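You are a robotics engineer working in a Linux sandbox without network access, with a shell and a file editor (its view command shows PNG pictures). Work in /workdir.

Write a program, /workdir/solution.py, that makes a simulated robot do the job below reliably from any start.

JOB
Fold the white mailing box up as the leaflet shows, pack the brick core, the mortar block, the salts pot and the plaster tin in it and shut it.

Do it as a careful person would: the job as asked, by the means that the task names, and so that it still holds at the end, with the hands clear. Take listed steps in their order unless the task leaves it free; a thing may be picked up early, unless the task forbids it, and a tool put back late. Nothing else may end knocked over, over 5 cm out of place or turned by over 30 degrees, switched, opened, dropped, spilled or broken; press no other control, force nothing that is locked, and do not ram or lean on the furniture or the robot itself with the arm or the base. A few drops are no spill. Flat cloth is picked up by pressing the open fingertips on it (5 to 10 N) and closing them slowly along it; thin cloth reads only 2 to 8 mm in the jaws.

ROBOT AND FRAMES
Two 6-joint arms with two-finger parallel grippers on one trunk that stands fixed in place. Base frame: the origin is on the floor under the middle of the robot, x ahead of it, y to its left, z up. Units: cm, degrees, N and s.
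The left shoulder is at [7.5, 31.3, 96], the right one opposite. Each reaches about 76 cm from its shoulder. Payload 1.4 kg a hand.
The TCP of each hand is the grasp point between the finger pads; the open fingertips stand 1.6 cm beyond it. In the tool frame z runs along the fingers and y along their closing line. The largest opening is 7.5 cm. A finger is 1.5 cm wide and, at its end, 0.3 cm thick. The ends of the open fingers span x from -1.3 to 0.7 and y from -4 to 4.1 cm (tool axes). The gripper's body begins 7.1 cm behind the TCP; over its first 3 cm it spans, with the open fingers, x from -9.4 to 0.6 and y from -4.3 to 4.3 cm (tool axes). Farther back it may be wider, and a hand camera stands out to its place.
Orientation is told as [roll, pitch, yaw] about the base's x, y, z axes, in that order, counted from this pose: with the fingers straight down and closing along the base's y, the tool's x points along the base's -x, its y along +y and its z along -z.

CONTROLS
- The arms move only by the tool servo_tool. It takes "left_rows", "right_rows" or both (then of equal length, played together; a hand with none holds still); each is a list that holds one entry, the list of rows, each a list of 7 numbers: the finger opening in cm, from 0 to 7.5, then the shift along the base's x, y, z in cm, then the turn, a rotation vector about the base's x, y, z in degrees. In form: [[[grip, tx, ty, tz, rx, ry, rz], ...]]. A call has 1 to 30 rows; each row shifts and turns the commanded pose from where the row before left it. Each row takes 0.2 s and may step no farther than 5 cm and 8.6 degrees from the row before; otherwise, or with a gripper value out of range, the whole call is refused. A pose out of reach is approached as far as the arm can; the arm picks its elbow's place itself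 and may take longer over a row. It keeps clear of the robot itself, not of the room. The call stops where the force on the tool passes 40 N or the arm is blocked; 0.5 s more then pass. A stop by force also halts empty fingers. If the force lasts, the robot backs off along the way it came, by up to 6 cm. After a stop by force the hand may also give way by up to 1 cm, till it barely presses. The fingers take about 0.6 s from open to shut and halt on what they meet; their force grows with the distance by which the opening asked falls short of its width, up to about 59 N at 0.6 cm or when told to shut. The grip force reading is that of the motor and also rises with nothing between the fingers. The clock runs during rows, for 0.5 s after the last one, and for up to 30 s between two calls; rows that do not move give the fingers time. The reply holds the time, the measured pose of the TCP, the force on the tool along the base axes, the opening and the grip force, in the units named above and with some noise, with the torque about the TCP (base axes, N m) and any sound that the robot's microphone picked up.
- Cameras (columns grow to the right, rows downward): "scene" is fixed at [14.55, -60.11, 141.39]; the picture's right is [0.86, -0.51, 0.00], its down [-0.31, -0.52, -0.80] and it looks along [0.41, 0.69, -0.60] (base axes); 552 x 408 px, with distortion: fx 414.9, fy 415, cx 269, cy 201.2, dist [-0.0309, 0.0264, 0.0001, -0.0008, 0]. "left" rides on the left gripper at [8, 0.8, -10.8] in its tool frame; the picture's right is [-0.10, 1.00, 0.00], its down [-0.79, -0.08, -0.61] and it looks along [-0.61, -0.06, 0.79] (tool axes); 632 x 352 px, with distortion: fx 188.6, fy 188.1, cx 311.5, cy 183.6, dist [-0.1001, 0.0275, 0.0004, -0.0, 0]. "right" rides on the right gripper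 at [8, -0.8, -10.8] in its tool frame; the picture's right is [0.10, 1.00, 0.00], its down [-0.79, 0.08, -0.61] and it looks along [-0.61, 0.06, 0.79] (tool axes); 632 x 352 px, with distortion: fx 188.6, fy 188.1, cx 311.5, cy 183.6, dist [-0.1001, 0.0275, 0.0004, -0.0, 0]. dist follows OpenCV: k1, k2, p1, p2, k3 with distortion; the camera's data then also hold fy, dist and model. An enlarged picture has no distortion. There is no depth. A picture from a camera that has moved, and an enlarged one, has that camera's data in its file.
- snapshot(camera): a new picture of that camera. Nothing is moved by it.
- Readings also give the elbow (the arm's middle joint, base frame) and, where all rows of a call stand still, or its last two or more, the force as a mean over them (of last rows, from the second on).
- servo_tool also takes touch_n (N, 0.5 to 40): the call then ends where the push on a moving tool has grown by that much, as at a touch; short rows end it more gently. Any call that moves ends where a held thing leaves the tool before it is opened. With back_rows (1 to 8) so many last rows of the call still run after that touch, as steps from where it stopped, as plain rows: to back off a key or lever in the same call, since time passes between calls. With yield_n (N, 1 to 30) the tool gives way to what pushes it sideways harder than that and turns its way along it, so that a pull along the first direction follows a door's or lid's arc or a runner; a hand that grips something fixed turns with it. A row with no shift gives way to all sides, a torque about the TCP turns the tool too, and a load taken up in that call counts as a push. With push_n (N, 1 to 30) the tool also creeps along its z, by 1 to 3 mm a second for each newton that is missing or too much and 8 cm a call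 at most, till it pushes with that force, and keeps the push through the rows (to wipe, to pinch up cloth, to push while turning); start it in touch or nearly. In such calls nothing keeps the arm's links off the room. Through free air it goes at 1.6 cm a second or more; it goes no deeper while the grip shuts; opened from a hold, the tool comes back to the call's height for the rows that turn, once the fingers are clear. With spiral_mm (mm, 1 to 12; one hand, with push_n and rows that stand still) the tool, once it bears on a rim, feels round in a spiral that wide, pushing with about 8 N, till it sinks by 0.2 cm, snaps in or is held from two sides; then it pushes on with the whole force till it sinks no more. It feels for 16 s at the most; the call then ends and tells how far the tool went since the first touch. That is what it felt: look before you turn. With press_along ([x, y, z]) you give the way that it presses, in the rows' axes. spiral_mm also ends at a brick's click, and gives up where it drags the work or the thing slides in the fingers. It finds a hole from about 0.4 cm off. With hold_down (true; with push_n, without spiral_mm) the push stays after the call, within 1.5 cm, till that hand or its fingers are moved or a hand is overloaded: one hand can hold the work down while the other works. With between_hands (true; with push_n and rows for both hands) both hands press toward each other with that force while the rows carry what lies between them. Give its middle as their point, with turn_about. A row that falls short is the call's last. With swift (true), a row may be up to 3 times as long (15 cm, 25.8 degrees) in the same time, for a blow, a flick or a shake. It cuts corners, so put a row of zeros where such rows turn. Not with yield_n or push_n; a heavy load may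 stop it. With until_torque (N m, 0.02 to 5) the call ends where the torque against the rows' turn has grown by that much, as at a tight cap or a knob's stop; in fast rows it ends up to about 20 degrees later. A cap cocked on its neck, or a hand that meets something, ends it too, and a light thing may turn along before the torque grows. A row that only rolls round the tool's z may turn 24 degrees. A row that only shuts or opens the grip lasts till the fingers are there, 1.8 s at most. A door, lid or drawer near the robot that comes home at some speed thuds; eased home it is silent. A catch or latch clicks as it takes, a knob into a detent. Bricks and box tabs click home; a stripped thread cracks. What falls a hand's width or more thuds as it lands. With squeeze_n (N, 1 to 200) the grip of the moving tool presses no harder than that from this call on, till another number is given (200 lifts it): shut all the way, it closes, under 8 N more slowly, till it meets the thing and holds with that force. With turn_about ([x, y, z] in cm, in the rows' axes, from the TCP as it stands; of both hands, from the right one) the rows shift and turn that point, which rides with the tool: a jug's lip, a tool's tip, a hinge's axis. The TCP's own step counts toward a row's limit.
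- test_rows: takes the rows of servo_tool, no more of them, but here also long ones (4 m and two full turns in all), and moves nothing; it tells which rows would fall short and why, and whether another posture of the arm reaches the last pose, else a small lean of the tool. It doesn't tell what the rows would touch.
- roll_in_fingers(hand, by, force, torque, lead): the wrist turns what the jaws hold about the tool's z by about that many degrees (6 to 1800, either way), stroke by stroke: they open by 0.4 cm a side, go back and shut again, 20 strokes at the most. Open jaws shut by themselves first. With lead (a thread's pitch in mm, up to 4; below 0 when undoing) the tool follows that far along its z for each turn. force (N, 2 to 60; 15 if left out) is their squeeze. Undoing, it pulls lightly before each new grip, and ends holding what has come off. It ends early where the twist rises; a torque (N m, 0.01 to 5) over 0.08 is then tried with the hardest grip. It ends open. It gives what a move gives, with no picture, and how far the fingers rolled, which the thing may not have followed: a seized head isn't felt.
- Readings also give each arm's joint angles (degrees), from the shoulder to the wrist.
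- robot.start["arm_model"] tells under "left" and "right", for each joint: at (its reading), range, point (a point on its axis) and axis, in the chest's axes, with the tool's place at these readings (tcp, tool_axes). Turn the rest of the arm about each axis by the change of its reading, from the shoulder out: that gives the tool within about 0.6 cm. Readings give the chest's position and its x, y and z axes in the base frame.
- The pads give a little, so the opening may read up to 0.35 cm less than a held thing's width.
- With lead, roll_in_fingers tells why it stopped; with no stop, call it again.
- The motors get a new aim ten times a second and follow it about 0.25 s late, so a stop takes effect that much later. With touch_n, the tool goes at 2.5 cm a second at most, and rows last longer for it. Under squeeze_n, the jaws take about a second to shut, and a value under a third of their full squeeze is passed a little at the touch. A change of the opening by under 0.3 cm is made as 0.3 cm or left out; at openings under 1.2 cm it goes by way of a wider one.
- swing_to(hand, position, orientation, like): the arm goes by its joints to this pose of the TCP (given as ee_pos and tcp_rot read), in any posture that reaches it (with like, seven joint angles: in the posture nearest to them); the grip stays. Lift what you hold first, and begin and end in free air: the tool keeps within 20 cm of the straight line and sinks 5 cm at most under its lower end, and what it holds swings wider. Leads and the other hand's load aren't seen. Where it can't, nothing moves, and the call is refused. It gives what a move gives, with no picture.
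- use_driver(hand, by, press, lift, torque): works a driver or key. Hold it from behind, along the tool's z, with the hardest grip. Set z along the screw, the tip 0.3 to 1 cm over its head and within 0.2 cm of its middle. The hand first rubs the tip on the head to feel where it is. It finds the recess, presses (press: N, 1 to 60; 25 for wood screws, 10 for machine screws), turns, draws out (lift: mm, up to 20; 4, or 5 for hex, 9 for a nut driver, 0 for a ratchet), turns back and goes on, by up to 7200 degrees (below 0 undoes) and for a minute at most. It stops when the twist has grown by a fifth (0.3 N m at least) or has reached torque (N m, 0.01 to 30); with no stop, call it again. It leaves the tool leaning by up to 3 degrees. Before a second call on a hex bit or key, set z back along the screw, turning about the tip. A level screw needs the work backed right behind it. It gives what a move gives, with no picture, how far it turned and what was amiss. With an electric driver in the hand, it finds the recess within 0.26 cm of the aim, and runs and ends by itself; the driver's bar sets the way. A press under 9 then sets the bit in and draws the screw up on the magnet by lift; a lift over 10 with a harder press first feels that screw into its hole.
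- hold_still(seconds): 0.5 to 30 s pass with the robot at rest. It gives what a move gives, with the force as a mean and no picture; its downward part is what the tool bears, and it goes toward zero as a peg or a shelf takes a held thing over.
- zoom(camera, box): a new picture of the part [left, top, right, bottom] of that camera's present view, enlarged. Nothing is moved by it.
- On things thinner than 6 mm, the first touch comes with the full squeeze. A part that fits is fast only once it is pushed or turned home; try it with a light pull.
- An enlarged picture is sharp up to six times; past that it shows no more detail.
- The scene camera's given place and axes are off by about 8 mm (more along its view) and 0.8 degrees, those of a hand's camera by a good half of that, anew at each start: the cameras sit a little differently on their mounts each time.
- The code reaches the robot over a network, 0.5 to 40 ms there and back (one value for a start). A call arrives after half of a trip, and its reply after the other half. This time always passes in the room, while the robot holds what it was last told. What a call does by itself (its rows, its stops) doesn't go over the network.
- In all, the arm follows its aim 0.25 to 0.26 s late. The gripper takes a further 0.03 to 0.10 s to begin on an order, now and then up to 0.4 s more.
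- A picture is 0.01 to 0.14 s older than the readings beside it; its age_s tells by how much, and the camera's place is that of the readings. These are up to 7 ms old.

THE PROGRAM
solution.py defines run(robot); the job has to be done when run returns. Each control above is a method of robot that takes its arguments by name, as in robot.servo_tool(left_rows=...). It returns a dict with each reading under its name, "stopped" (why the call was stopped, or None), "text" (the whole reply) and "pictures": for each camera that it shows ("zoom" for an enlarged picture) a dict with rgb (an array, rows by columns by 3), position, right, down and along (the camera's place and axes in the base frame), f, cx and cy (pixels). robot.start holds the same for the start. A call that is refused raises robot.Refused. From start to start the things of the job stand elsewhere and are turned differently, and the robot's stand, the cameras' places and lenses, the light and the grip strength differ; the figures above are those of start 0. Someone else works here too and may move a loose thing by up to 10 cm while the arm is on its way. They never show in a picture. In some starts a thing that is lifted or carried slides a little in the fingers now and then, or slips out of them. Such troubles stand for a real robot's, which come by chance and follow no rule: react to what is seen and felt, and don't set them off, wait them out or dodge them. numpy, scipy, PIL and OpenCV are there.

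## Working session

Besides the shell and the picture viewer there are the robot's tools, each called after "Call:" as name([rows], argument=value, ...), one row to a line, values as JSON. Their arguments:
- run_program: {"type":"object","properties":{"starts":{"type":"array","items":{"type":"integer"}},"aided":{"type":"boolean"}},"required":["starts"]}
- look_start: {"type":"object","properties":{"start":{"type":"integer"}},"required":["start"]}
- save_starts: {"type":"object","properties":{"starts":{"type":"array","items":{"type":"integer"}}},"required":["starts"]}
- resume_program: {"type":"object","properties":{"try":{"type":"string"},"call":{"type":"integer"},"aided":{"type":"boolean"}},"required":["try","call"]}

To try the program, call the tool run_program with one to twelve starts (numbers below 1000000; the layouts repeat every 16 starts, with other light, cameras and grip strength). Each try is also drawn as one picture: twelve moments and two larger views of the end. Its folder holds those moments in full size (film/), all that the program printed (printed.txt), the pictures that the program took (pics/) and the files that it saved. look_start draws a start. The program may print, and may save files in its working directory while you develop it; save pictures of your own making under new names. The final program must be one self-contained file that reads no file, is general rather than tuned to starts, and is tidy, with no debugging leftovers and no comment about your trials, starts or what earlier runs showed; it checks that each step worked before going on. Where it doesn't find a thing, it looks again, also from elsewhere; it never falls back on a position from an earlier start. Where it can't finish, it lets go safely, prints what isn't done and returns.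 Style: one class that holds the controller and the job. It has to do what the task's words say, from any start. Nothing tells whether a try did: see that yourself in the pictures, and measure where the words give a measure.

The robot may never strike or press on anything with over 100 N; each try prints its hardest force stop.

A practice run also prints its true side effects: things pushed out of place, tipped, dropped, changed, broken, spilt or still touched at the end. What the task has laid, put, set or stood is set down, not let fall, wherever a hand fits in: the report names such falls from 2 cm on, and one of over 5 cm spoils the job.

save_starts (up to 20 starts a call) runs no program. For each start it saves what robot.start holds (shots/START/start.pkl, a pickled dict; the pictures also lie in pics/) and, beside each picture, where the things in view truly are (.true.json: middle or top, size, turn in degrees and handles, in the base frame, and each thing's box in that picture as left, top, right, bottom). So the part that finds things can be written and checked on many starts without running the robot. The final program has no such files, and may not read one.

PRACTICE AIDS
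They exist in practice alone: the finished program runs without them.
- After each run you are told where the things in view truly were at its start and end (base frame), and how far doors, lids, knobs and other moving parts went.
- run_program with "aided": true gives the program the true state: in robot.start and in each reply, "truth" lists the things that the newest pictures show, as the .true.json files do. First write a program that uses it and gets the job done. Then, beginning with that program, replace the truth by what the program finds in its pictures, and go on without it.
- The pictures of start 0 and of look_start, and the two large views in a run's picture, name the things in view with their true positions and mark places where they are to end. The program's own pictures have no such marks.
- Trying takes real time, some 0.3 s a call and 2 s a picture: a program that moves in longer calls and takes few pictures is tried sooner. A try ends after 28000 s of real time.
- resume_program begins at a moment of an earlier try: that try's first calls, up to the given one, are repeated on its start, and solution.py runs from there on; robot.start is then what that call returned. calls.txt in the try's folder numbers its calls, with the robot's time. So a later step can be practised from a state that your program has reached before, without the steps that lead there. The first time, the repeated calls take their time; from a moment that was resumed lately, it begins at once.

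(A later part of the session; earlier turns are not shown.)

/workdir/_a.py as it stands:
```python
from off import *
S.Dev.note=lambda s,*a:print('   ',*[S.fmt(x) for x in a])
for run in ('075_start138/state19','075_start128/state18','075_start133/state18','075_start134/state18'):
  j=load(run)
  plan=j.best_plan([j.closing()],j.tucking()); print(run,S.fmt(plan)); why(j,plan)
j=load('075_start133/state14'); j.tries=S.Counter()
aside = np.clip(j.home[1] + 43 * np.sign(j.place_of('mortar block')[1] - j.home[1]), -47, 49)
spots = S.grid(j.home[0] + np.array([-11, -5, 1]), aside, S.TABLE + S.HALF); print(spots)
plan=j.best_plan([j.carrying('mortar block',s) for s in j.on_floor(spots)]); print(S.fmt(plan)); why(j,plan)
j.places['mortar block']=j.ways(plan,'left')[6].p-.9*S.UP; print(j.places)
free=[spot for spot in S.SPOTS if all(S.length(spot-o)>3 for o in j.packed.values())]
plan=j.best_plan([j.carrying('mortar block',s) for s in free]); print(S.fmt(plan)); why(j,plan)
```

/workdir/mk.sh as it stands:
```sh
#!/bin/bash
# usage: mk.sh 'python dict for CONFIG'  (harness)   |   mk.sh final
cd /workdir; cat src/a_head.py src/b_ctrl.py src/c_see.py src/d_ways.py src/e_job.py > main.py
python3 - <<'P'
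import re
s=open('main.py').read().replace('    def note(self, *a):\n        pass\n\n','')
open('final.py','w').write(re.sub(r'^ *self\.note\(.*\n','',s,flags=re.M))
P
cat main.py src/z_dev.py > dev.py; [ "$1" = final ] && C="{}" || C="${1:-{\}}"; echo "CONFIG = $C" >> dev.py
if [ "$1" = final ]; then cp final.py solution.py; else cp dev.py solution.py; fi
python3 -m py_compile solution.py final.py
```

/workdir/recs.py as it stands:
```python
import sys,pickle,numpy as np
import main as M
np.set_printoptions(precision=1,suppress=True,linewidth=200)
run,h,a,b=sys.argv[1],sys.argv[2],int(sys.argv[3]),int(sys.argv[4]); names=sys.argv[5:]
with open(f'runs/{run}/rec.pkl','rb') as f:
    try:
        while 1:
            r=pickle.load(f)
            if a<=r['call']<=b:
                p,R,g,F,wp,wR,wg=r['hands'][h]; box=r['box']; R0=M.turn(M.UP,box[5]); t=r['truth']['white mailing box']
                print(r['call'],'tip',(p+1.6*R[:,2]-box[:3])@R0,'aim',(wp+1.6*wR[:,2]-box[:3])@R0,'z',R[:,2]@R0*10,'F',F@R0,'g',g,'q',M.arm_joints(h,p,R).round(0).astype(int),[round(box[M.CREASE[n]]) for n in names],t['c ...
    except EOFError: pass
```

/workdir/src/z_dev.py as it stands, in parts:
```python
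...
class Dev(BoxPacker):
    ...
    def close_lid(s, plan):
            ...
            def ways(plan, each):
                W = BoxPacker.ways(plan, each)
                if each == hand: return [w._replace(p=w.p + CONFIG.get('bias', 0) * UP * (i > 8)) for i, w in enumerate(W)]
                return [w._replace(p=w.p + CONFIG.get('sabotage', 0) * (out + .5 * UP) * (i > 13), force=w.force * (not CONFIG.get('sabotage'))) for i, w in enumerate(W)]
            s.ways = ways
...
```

```bash
cd /workdir && sed -i "s/for run in (.*/for run in ():/" _a.py && python _a.py | cut -c1-220
```

```text
[[42.29 49.   74.14]
 [48.29 49.   74.14]
 [54.29 49.   74.14]]
4.3 l{heading:39 lean:-50 turn:19 u:0.26 v:-0.28}
   left dislike 2.5 strain [0.  1.7 1.7 0.6 0.  0.3 1.1 0. ] play [135.  36.   4.  62.  54.  85.]
{'mortar block': array([54.63, 48.84, 75.38]), 'salts pot': array([ 68.18, -27.86,  75.5 ]), 'plaster tin': array([ 52.56, -27.46,  75.3 ])}
2.7 l{heading:-33 lean:-22 turn:8 u:0.59 v:0.66}
   left dislike 0.6 strain [0.  0.  0.  0.  0.4 0.7 2.1 1.5] play [107.  46.   1.  24.  72.  64.]
```

Call:
resume_program(try="075_start138", call=660, aided=true)

```text
start 138: the program ran to its end; ended at 1324 s after 56 calls; force stops 0; side effects: none; picture: runs/076_start138/film.png
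truly, at the start (base frame, cm): white mailing box middle [47.0, 10.7, 74.1], turned 148.0 degrees; brick core middle [31.4, 35.0, 75.4], turned -139.0 degrees; white mailing box inside top [47.0, 10.5, 74.3], turned 148.0 degrees; mortar block middle [43.9, 46.7, 75.4], turned -43.0 degrees; salts pot middle [47.5, -22.6, 75.5], turned -111.0 degrees; plaster tin middle [31.1, -33.2, 75.3], turned 142.0 degrees; white mailing box right side middle [36.1, 17.5, 74.1], turned to 0.0 degrees (shut 90.0, open 0.0); white mailing box lid flap middle [31.3, -14.6, 74.1], turned to -0.0 degrees (shut 90.0, open 0.0); white mailing box lid middle [36.3, -6.6, 74.1], turned to 0.0 degrees (shut 90.0, open 0.0); white mailing box right front ear middle [41.5, 26.2, 74.1], turned to -0.0 degrees (shut 90.0, open 0.0); white mailing box right lid wing middle [26.1, -0.6, 74.1], turned to 0.0 degrees (shut 90.0, open 0.0); white mailing box right back ear middle [30.7, 8.8, 74.1], turned to 0.0 degrees (shut 90.0, open 0.0); white mailing box left lid wing middle [46.1, -13.1, 74.1], turned to 0.0 degrees (shut 90.0, open 0.0); white mailing box back wall middle [41.5, 1.8, 74.1], turned to -0.0 degrees (shut 90.0, open 0.0); white mailing box front wall middle [52.6, 19.5, 74.1], turned to -0.0 degrees (shut 90.0, open 0.0); white mailing box left back ear middle [52.6, -4.9, 74.1], turned to 0.0 degrees (shut 90.0, open 0.0)
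truly, at the end (base frame, cm): white mailing box middle [53.3, -6.9, 74.1], turned 18.0 degrees
truly, parts that move: white mailing box right side turns from 90 (shut) to 0 (open) degrees: 0 at the start, 0 to 153.3 on the way, 90.3 at the end; white mailing box lid flap turns from 90 (shut) to 0 (open) degrees: -0 at the start, -19.1 to 111.3 on the way, 84.8 at the end; white mailing box lid turns from 90 (shut) to 0 (open) degrees: 0 at the start, -0.3 to 94.8 on the way, 94.8 at the end; white mailing box right front ear turns from 90 (shut) to 0 (open) degrees: -0 at the start, -53.7 to 149.1 on the way, 89.6 at the end; white mailing box right lid wing turns from 90 (shut) to 0 (open) degrees: 0 at the start, 0 to 158.7 on the way, 94 at the end; white mailing box right back ear turns from 90 (shut) to 0 (open) degrees: 0 at the start, -53.6 to 148.6 on the way, 89.5 at the end; white mailing box left lid wing turns from 90 (shut) to 0 (open) degrees: 0 at the start, 0 to 156.7 on the way, 92.9 at the end; white mailing box back wall turns from 90 (shut) to 0 (open) degrees: -0 at the start, -2.5 to 90.5 on the way, 87.9 at the end
```

```bash
cd /workdir && cut -c1-200 runs/076_start138/log.txt | grep -v "^   \. c6[6-8]" | head -90
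```

```text
== 19 shut lid call 660 t=1239 cpu=1
 c660 plan 3.8 l{place:-1.3 slant:7.8 flip:0.67 lean:41} r{place:-1.1 aim:62 slant:-17 flip:-1}
   . c694 l z6.8 -0.2 -0.2 0.1 F 0.1 -0.6 -2.0 g 6.18 | lid=56 flap=74
   . c694 r z11.9 0.3 0.0 0.8 F 1.2 0.7 -1.9 | 
   . c695 l z6.5 -0.1 0.1 -0.1 F 0.0 -0.2 -0.9 g 6.18 | lid=60 flap=76
   . c695 r z11.0 0.3 -0.3 0.0 F 0.2 0.5 -2.2 | 
   . c696 l z6.5 -0.3 -0.0 -0.1 F 0.2 -0.5 0.0 g 6.18 | back=85 lid=67 flap=83 at=53.5,-7.2,19/0
   . c696 r z10.3 0.2 0.2 -0.1 F -0.1 1.6 -1.6 | 
   . c697 l z6.7 -0.2 -0.1 -0.1 F 0.4 -1.1 0.2 g 6.21 | flap=99 at=53.4,-7.1,19/0
   . c697 r z10.1 0.1 0.3 -0.1 F -0.3 2.6 -0.9 | 
   . c698 l z6.7 -0.3 -0.1 -0.0 F 0.7 -1.7 0.4 g 6.21 | flap=110
   . c698 r z10.0 0.1 0.2 0.2 F 0.2 3.3 -1.4 | 
 c698 ride -0.029
   . c699 l z6.3 -0.1 -0.1 0.4 F 0.9 -2.9 -2.3 g 6.51 | lid=69 at=53.4,-7.1,18/0
   . c699 r z8.6 -0.0 0.3 0.1 F -0.0 2.8 -1.1 | 
   . c700 l z5.5 0.0 -0.1 0.3 F 0.8 -2.6 -4.9 g 6.51 | lid=77 flap=107 at=53.4,-7.0,18/0
   . c700 r z6.6 -0.0 0.2 -0.2 F 0.1 2.5 -0.6 | 
   . c701 l z4.8 0.1 -0.3 -0.1 F 0.6 -1.8 -6.3 g 6.51 | back=87 lid=83 flap=93
   . c701 r z6.6 -0.3 0.1 -0.3 F 0.9 1.3 -0.0 | 
   . c702 l z3.8 0.1 -0.1 -0.6 F -0.0 0.7 -6.5 g 6.53 | lid=95 flap=85 at=53.3,-6.9,18/0
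   . c702 r z8.5 0.3 -0.3 0.3 F 0.3 -0.1 -0.4 | 
   . c703 l z3.8 -0.0 -0.1 -0.6 F -0.0 0.6 -4.6 g 6.53 | 
   . c703 r z8.5 0.3 -0.3 0.3 F 0.3 0.4 -1.6 | 
   . c704 l z3.9 -0.0 -0.1 -0.7 F 0.0 0.4 -3.1 g 6.51 | 
   . c704 r z7.8 -0.3 -0.1 -0.3 F 0.5 0.3 -1.7 | 
   . c705 l z3.9 0.1 0.1 -0.2 F 0.1 0.9 -4.6 g 6.53 | 
   . c705 r z8.0 -0.1 0.1 -0.1 F 0.4 -0.2 0.0 | 
 c711 seen 42-2 all 577-51 lid=95 flap=86 w+=96 
 c716 seen 28-2 all 447-20 lid=97 flap=86 w+=96 
== 20 end call 716 t=1323 cpu=14
LEFT 0 back=88 front=90 inner=89 be-=90 fe-=90 w-=93 s-=90 lid=95 flap=85 be+=90 fe+=90 w+=94 s+=90 top=90 at=53.3,-6.9,18/0
```

```bash
cd /workdir && ls -l --time-style=full-iso runs/076_start138/ | awk '{print $7,$9}'; ps aux --sort=-rss | head -8 | cut -c1-170; cp -r src src_076
```

```text
 
00:00:00.000000000 calls.txt
07:00:28.947924039 film
00:00:00.000000000 film.png
06:59:58.895718370 log.txt
06:59:58.891922771 looks.pkl
06:59:58.213507702 pics
06:38:28.685821251 printed.txt
06:59:56.083922653 rec.pkl
06:38:28.320266310 solution.py
06:57:55.259917557 state19.pkl
USER       PID %CPU %MEM    VSZ   RSS TTY      STAT START   TIME COMMAND
root         1  0.3  0.3  69528 16112 ?        S<Ll Dec30   6:54 /process_api --firecracker-init --addr 0.0.0.0:2024 --max-ws-buffer-size 32768 --block-local-connections 
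agent    20229  0.0  0.1   7112  4224 ?        R    07:50   0:00 ps aux --sort=-rss
agent      435  0.0  0.0   6084  3564 ?        Ss   Dec30   0:01 bash /dev/fd/3
agent    20224  0.0  0.0   6084  3336 ?        S    07:50   0:00 bash /dev/fd/3
agent    20231  0.0  0.0   7696  3336 ?        S    07:50   0:00 cut -c1-170
agent    20230  0.0  0.0   7696  3176 ?        S    07:50   0:00 head -8
```

```bash
cd /workdir && sed -i "s/(out + .5 \* UP) \* (i > 13), force=w.force \* (not CONFIG.get('sabotage'))/(out + .5 * UP) * (i > 17), force=w.force * (i < 18 or not CONFIG.get('sabotage'))/" src/z_dev.py && ./mk.sh "{'tries':3,'until':25,'bias':0.75,'sabotage':5,'resume':{138:'075_start138/state19'}}" && grep -n "sabotage" solution.py | cut -c1-220
```

```text
2306:        if s.tries['shut', 'lid'] == 1 and (CONFIG.get('bias') or CONFIG.get('sabotage')):
2311:                return [w._replace(p=w.p + CONFIG.get('sabotage', 0) * (out + .5 * UP) * (i > 17), force=w.force * (i < 18 or not CONFIG.get('sabotage'))) for i, w in enumerate(W)]
2339:CONFIG = {'tries':3,'until':25,'bias':0.75,'sabotage':5,'resume':{138:'075_start138/state19'}}
```

Call:
resume_program(try="075_start138", call=660, aided=true)

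```text
start 138: the program ran to its end; ended at 1422 s after 115 calls; force stops 0; side effects: none; picture: runs/077_start138/film.png
truly, at the start (base frame, cm): white mailing box middle [47.0, 10.7, 74.1], turned 148.0 degrees; brick core middle [31.4, 35.0, 75.4], turned -139.0 degrees; white mailing box inside top [47.0, 10.5, 74.3], turned 148.0 degrees; mortar block middle [43.9, 46.7, 75.4], turned -43.0 degrees; salts pot middle [47.5, -22.6, 75.5], turned -111.0 degrees; plaster tin middle [31.1, -33.2, 75.3], turned 142.0 degrees; white mailing box right side middle [36.1, 17.5, 74.1], turned to 0.0 degrees (shut 90.0, open 0.0); white mailing box lid flap middle [31.3, -14.6, 74.1], turned to -0.0 degrees (shut 90.0, open 0.0); white mailing box lid middle [36.3, -6.6, 74.1], turned to 0.0 degrees (shut 90.0, open 0.0); white mailing box right front ear middle [41.5, 26.2, 74.1], turned to -0.0 degrees (shut 90.0, open 0.0); white mailing box right lid wing middle [26.1, -0.6, 74.1], turned to 0.0 degrees (shut 90.0, open 0.0); white mailing box right back ear middle [30.7, 8.8, 74.1], turned to 0.0 degrees (shut 90.0, open 0.0); white mailing box left lid wing middle [46.1, -13.1, 74.1], turned to 0.0 degrees (shut 90.0, open 0.0); white mailing box back wall middle [41.5, 1.8, 74.1], turned to -0.0 degrees (shut 90.0, open 0.0); white mailing box front wall middle [52.6, 19.5, 74.1], turned to -0.0 degrees (shut 90.0, open 0.0); white mailing box left back ear middle [52.6, -4.9, 74.1], turned to 0.0 degrees (shut 90.0, open 0.0)
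truly, at the end (base frame, cm): white mailing box middle [53.5, -7.1, 74.1], turned 16.0 degrees
truly, parts that move: white mailing box right side turns from 90 (shut) to 0 (open) degrees: 0 at the start, 0 to 90.3 on the way, 90.3 at the end; white mailing box lid flap turns from 90 (shut) to 0 (open) degrees: -0 at the start, -0 to 110.4 on the way, 85 at the end; white mailing box lid turns from 90 (shut) to 0 (open) degrees: 0 at the start, -0.2 to 94.8 on the way, 94.8 at the end; white mailing box right front ear turns from 90 (shut) to 0 (open) degrees: -0 at the start, -0 to -0 on the way, -0 at the end; white mailing box right lid wing turns from 90 (shut) to 0 (open) degrees: 0 at the start, 0 to 94.6 on the way, 93.6 at the end; white mailing box right back ear turns from 90 (shut) to 0 (open) degrees: 0 at the start, 0 to 90 on the way, 89.5 at the end; white mailing box left lid wing turns from 90 (shut) to 0 (open) degrees: 0 at the start, 0 to 92.9 on the way, 92.6 at the end; white mailing box back wall turns from 90 (shut) to 0 (open) degrees: -0 at the start, -0 to 90.5 on the way, 87.9 at the end
```

```bash
cd /workdir && cut -c1-170 runs/077_start138/log.txt | grep -v "^   \. c6[6-8]" | grep -v "^   \..*| $" | head -150
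```

```text
== 19 shut lid call 660 t=1239 cpu=0
 c660 plan 3.8 l{place:-1.3 slant:7.8 flip:0.67 lean:41} r{place:-1.1 aim:62 slant:-17 flip:-1}
   . c692 l z7.3 -0.3 -0.1 -0.1 F -0.1 0.3 -0.7 g 6.18 | lid=54 flap=77
   . c693 l z7.3 -0.1 0.1 -0.1 F 0.3 -0.6 -0.7 g 6.18 | lid=57 flap=80
   . c694 l z7.4 -0.2 -0.1 -0.0 F 0.3 -0.5 0.1 g 6.18 | back=86 lid=63 flap=90
   . c695 l z7.4 -0.2 -0.1 -0.1 F 0.4 -0.9 0.4 g 6.18 | back=84 lid=60 flap=103
   . c697 l z7.5 -0.2 -0.1 -0.0 F 0.7 -1.6 0.7 g 6.18 | flap=110
 c697 ride -0.039
   . c698 l z7.3 0.0 -0.5 0.6 F 0.8 -2.0 -1.7 g 6.48 | back=90 lid=56 flap=66
   . c699 l z6.7 0.1 -0.4 0.1 F 0.4 -1.1 -2.7 g 6.51 | lid=60
   . c700 l z5.5 0.1 -0.4 -0.3 F -0.4 1.0 -2.7 g 6.51 | lid=71
   . c701 l z5.4 0.1 -0.4 -0.4 F -0.5 1.1 -2.4 g 6.51 | lid=75
   . c702 l z4.7 0.1 -0.1 -0.4 F -0.3 1.3 -4.1 g 6.51 | lid=83 flap=57
   . c703 l z4.6 0.1 0.1 -0.1 F -0.1 1.2 -7.2 g 6.51 | back=87 lid=86 flap=48
   . c705 l | back=55 lid=54 flap=53 at=53.4,-7.1,19/0
 c709 seen 76-12 all 470-90 lid=54 flap=77 w+=95 WRONG flap=77/53 
 c714 seen 9-1 all 411-16 flap=55 
 c718 seen 15-5 all 661-32 flap=55 
== 20 shut lid AGAIN2 call 718 t=1335 cpu=22
 c718 plan 4.3 l{place:0.83 slant:15 flip:0.78 lean:54} r{place:-2.2 aim:55 slant:-17 flip:-0.45}
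   . c724 r | back=52 lid=52
   . c735 l z8.7 -0.1 0.1 -0.2 F 0.0 -0.9 -0.3 | back=60
   . c736 l z9.1 -0.1 -0.0 -0.2 F 0.3 -1.1 -0.2 | back=69 lid=54
   . c737 l z9.1 -0.0 0.1 -0.2 F 0.1 -1.2 -0.1 | back=77 lid=56 at=53.4,-7.2,19/0
   . c738 l z8.7 0.0 -0.0 -0.1 F 0.2 -1.2 -0.3 | back=84 lid=61
   . c740 l z8.7 0.0 -0.0 -0.1 F -0.2 -0.5 0.0 | lid=63
   . c741 l z8.8 0.0 -0.1 0.0 F -0.3 -0.2 0.0 | lid=65
   . c742 l z8.7 0.0 -0.2 0.1 F -0.3 -0.3 0.1 | lid=67
   . c743 l z6.2 -0.6 0.0 -0.5 F 0.2 -0.1 -0.3 g 6.24 | back=86 lid=71
   . c752 l z6.8 0.0 -0.2 -0.1 F 0.5 -0.0 2.0 g 6.24 | back=84 lid=67 flap=59 at=53.8,-7.6,18/0
   . c753 l z6.9 -0.0 -0.3 -0.0 F 0.3 -0.1 2.2 g 6.24 | flap=67
   . c755 l z6.9 0.1 -0.3 0.1 F 0.2 0.3 1.4 g 6.24 | flap=69
   . c756 l z6.9 0.0 -0.4 -0.0 F -0.1 0.4 1.5 g 6.24 | flap=90
   . c757 l z6.9 -0.0 -0.4 0.1 F -0.2 -0.0 1.4 g 6.24 | flap=110
 c757 ride 0.053
   . c758 l z6.3 0.1 -0.2 0.3 F 0.4 -1.9 -2.4 g 6.53 | lid=70 at=53.7,-7.4,17/0
   . c759 l z5.5 0.2 -0.2 0.3 F 0.2 -1.8 -4.4 g 6.56 | back=86 lid=77 flap=106 at=53.6,-7.3,16/0
   . c760 l z4.5 0.1 -0.2 -0.4 F -0.8 0.2 -4.1 g 6.56 | lid=88 flap=91 at=53.6,-7.2,16/0
   . c761 l z3.8 -0.0 0.1 -0.5 F -0.7 1.0 -5.3 g 6.56 | back=88 lid=95 flap=85 at=53.5,-7.2,16/0
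   . c766 l | at=53.5,-7.1,16/0
 c770 seen 34-1 all 544-14 lid=94 flap=86 w+=96 
 c775 seen 27-2 all 442-28 lid=97 flap=86 w+=96 
== 21 end call 775 t=1422 cpu=37
LEFT 0 back=88 front=90 inner=89 be-=90 fe-=90 w-=93 s-=90 lid=95 flap=85 be+=90 fe+=90 w+=94 s+=90 top=90 at=53.5,-7.1,16/0
```

```bash
cd /workdir && python recs.py 077_start138 right 690 699 back lid flap | cut -c1-170; ls runs | tail -3
```

```text
690 tip [-1.1 -7.4 14.1] aim [-1.1 -7.3 14. ] z [ 2.9  4.5 -8.4] F [ 0.4  0.3 -0.6] g 0.0 q [ 8 56 45 65 30 -3] [90, 51, 65] [53.4, -7.2] 19.0 0
691 tip [-0.9 -7.3 14.2] aim [-1.1 -7.3 14. ] z [ 3.   4.5 -8.4] F [-0.1  0.1 -0.3] g 0.0 q [ 8 56 46 64 30 -2] [90, 51, 65] [53.4, -7.2] 19.0 0
692 tip [-0.9 -7.2 11.8] aim [-1.1 -7.3 11. ] z [ 3.   4.5 -8.4] F [ 0.7  0.3 -1.3] g 0.0 q [ 8 56 51 59 30 -2] [90, 54, 77] [53.4, -7.2] 19.0 0
693 tip [-1.  -7.5 10.8] aim [-1.1 -7.3 11. ] z [ 2.9  4.4 -8.5] F [ 0.2  0.3 -1.8] g 0.0 q [ 8 57 51 59 29 -2] [90, 57, 80] [53.4, -7.2] 19.0 0
694 tip [-1.  -6.6 10. ] aim [-1.1 -6.8 10.4] z [ 2.8  4.5 -8.4] F [-0.5  1.1 -0.4] g 0.0 q [ 9 57 53 56 30 -2] [86, 63, 90] [53.4, -7.2] 19.0 0
695 tip [-1.  -5.4 10.7] aim [-1.1 -6.1 10.2] z [ 2.9  4.7 -8.3] F [-0.2  2.  -0.7] g 0.0 q [10 55 55 55 31  0] [84, 60, 103] [53.4, -7.2] 19.0 0
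696 tip [-1.3 -5.6 10.3] aim [-1.1 -6.1 10.2] z [ 2.8  4.6 -8.4] F [-0.4  1.4 -0.9] g 0.0 q [10 55 56 55 30  0] [85, 60, 103] [53.4, -7.2] 19.0 0
697 tip [-1.3 -5.2  9.9] aim [-1.1 -5.4  9.6] z [ 2.8  4.6 -8.4] F [ 0.6  2.4 -2.2] g 0.0 q [10 55 57 54 30  0] [85, 59, 110] [53.4, -7.2] 19.0 0
698 tip [ -1.4 -11.6  10.1] aim [ -1.1 -10.8  11. ] z [ 2.8  4.4 -8.6] F [ 0.3 -0.1 -1.3] g 0.0 q [ 4 61 45 64 30 -7] [90, 56, 66] [53.4, -7.2] 19.0 0
699 tip [ -1.1 -11.2  10.7] aim [ -1.1 -10.8  11. ] z [ 2.9  4.5 -8.4] F [ 0.8  0.4 -0.2] g 0.0 q [ 4 61 43 65 31 -7] [90, 60, 66] [53.4, -7.2] 19.0 0
075_start147
076_start138
077_start138
```

```bash
cd /workdir && sed -i "s/CONFIG.get('bias', 0) \* UP \* (i > 8))/CONFIG.get('bias', 0) * UP * (i > 8), force=w.force * (2.2 if 19 < i < 23 and CONFIG.get('sabotage') else 1))/" src/z_dev.py && ./mk.sh "{'tries':3,'until':25,'bias':0,'sabotage':5,'resume':{138:'075_start138/state19'}}"
```

```text
(no output)
```

Call:
resume_program(try="075_start138", call=660, aided=true)

```text
start 138: the program ran to its end; ended at 1448 s after 128 calls; force stops 0; side effects: none; picture: runs/078_start138/film.png
truly, at the start (base frame, cm): white mailing box middle [47.0, 10.7, 74.1], turned 148.0 degrees; brick core middle [31.4, 35.0, 75.4], turned -139.0 degrees; white mailing box inside top [47.0, 10.5, 74.3], turned 148.0 degrees; mortar block middle [43.9, 46.7, 75.4], turned -43.0 degrees; salts pot middle [47.5, -22.6, 75.5], turned -111.0 degrees; plaster tin middle [31.1, -33.2, 75.3], turned 142.0 degrees; white mailing box right side middle [36.1, 17.5, 74.1], turned to 0.0 degrees (shut 90.0, open 0.0); white mailing box lid flap middle [31.3, -14.6, 74.1], turned to -0.0 degrees (shut 90.0, open 0.0);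 white mailing box lid middle [36.3, -6.6, 74.1], turned to 0.0 degrees (shut 90.0, open 0.0); white mailing box right front ear middle [41.5, 26.2, 74.1], turned to -0.0 degrees (shut 90.0, open 0.0); white mailing box right lid wing middle [26.1, -0.6, 74.1], turned to 0.0 degrees (shut 90.0, open 0.0); white mailing box right back ear middle [30.7, 8.8, 74.1], turned to 0.0 degrees (shut 90.0, open 0.0); white mailing box left lid wing middle [46.1, -13.1, 74.1], turned to 0.0 degrees (shut 90.0, open 0.0); white mailing box back wall middle [41.5, 1.8, 74.1], turned to -0.0 degrees (shut 90.0, open 0.0); white mailing box front wall middle [52.6, 19.5, 74.1], turned to -0.0 degrees (shut 90.0, open 0.0); white mailing box left back ear middle [52.6, -4.9, 74.1], turned to 0.0 degrees (shut 90.0, open 0.0)
truly, at the end (base frame, cm): white mailing box middle [53.3, -7.2, 74.1], turned 16.0 degrees
truly, parts that move: white mailing box right side turns from 90 (shut) to 0 (open) degrees: 0 at the start, 0 to 90.3 on the way, 90.3 at the end; white mailing box lid flap turns from 90 (shut) to 0 (open) degrees: -0 at the start, -0 to 113.9 on the way, 85 at the end; white mailing box lid turns from 90 (shut) to 0 (open) degrees: 0 at the start, -0.2 to 94.8 on the way, 94.8 at the end; white mailing box right front ear turns from 90 (shut) to 0 (open) degrees: -0 at the start, -0 to -0 on the way, -0 at the end; white mailing box right lid wing turns from 90 (shut) to 0 (open) degrees: 0 at the start, 0 to 94.6 on the way, 93.5 at the end; white mailing box right back ear turns from 90 (shut) to 0 (open) degrees: 0 at the start, 0 to 90.1 on the way, 89.5 at the end; white mailing box left lid wing turns from 90 (shut) to 0 (open) degrees: 0 at the start, 0 to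 92.9 on the way, 92.4 at the end; white mailing box back wall turns from 90 (shut) to 0 (open) degrees: -0 at the start, -0 to 90.5 on the way, 87.9 at the end
```

```bash
cd /workdir && cut -c1-170 runs/078_start138/log.txt | grep -v "^   \. c6[6-9]" | grep -v "^   \..*| $" | head -130
```

```text
== 19 shut lid call 660 t=1239 cpu=0
 c660 plan 3.8 l{place:-1.3 slant:7.8 flip:0.67 lean:41} r{place:-1.1 aim:62 slant:-17 flip:-1}
 c697 ride -0.046
   . c700 l z4.7 0.2 -0.4 -0.4 F -0.4 0.8 -3.3 g 6.51 | lid=82 flap=64
   . c702 l z4.3 0.1 -0.6 -0.4 F -0.7 -1.7 -7.0 g 6.51 | lid=84 flap=49
   . c705 l z4.1 0.2 -0.5 0.1 F -0.4 -0.1 -12.5 g 6.56 | flap=42
   . c706 l z4.1 0.2 -0.4 0.4 F -0.2 1.7 -13.3 g 6.56 | lid=86 flap=38
   . c710 l | back=56 lid=54 flap=53
 c714 seen 79-13 all 469-72 lid=54 flap=77 w+=95 WRONG flap=77/53 
 c719 seen 9-1 all 398-28 flap=56 
 c723 seen 12-8 all 658-37 flap=55 
 c728 seen 39-1 all 439-6 flap=56 
== 20 shut lid AGAIN2 call 728 t=1356 cpu=29
 c728 plan 4.1 l{place:2.2 slant:16 flip:0.8 lean:54} r{place:-1 aim:55 slant:-19 flip:-1}
   . c734 r | back=52 lid=52
   . c745 l z8.8 -0.1 -0.1 -0.2 F -0.0 -0.5 -0.3 | back=60
   . c746 l z9.0 -0.1 0.1 -0.3 F 0.2 -1.2 -0.4 | back=68 lid=54
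   . c747 l z9.3 0.0 0.0 0.0 F 0.2 -1.4 -0.2 | back=76
   . c748 l z8.8 0.0 0.1 -0.1 F 0.1 -1.4 -0.7 | back=82 lid=59
   . c749 l z8.6 0.0 0.1 -0.3 F -0.1 -1.0 -0.3 | back=84 lid=62
   . c751 l z8.8 0.1 -0.1 -0.1 F -0.2 -0.6 -0.7 | lid=65
   . c752 l z8.6 0.1 -0.2 -0.0 F -0.4 -0.3 -0.2 | lid=67
   . c753 l z6.1 -0.5 0.0 -0.6 F 0.1 -0.0 -0.8 g 6.21 | lid=71
   . c762 l z6.8 -0.2 -0.3 -0.1 F 0.4 -0.1 2.1 g 6.21 | lid=67 flap=72 at=53.6,-7.6,18/0
   . c763 l z7.0 -0.1 -0.3 -0.1 F 0.4 -0.5 2.2 g 6.21 | flap=91
   . c764 l z7.0 -0.0 -0.3 -0.0 F 0.2 -0.1 2.1 g 6.21 | flap=93
   . c765 l z7.0 -0.0 -0.3 0.0 F 0.2 -0.7 1.6 g 6.24 | flap=113 at=53.6,-7.6,17/0
   . c766 l z6.9 0.0 -0.3 0.0 F 0.2 -0.7 1.0 g 6.21 | lid=65
 c767 ride 0.091
   . c768 l z6.6 0.1 -0.3 0.6 F 0.8 -2.5 -3.1 g 6.53 | lid=68 at=53.6,-7.5,17/0
   . c769 l z6.1 0.1 -0.3 0.3 F 0.3 -1.8 -4.2 g 6.53 | lid=72 flap=109 at=53.5,-7.3,16/0
   . c770 l z5.3 0.2 -0.2 0.3 F 0.1 -1.6 -6.7 g 6.56 | back=86 lid=78 flap=103 at=53.4,-7.2,16/0
   . c771 l z3.8 -0.2 0.1 -1.0 F -0.7 0.3 -5.4 g 6.56 | back=88 lid=95 flap=85 at=53.2,-7.0,16/0
   . c773 l z4.7 -0.1 -0.3 -0.6 F 0.1 -0.4 0.8 g 6.53 | at=53.3,-7.2,16/0
   . c774 l z4.2 0.0 0.5 -0.6 F 0.0 -0.4 -1.1 g 6.51 | at=53.3,-7.2,15/0
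   . c779 l | at=53.3,-7.2,16/0
 c783 seen 41-1 all 501-28 lid=95 flap=86 w+=96 
 c788 seen 26-2 all 441-30 lid=97 flap=86 w+=96 
== 21 end call 788 t=1448 cpu=43
LEFT 0 back=88 front=90 inner=89 be-=90 fe-=90 w-=92 s-=90 lid=95 flap=85 be+=90 fe+=90 w+=94 s+=90 top=90 at=53.3,-7.2,16/0
```

```bash
cd /workdir && ./mk.sh final && rm -rf src_079 && cp -r src src_079 && cp solution.py final_079.py && grep -n "note\|CONFIG\|truth\|open(" solution.py | head; awk 'length>120' solution.py | wc -l; python -m pyflakes solution.py 2>&1 | head; wc -l solution.py
```

```text
0
python3.13: No module named pyflakes
2179 solution.py
```

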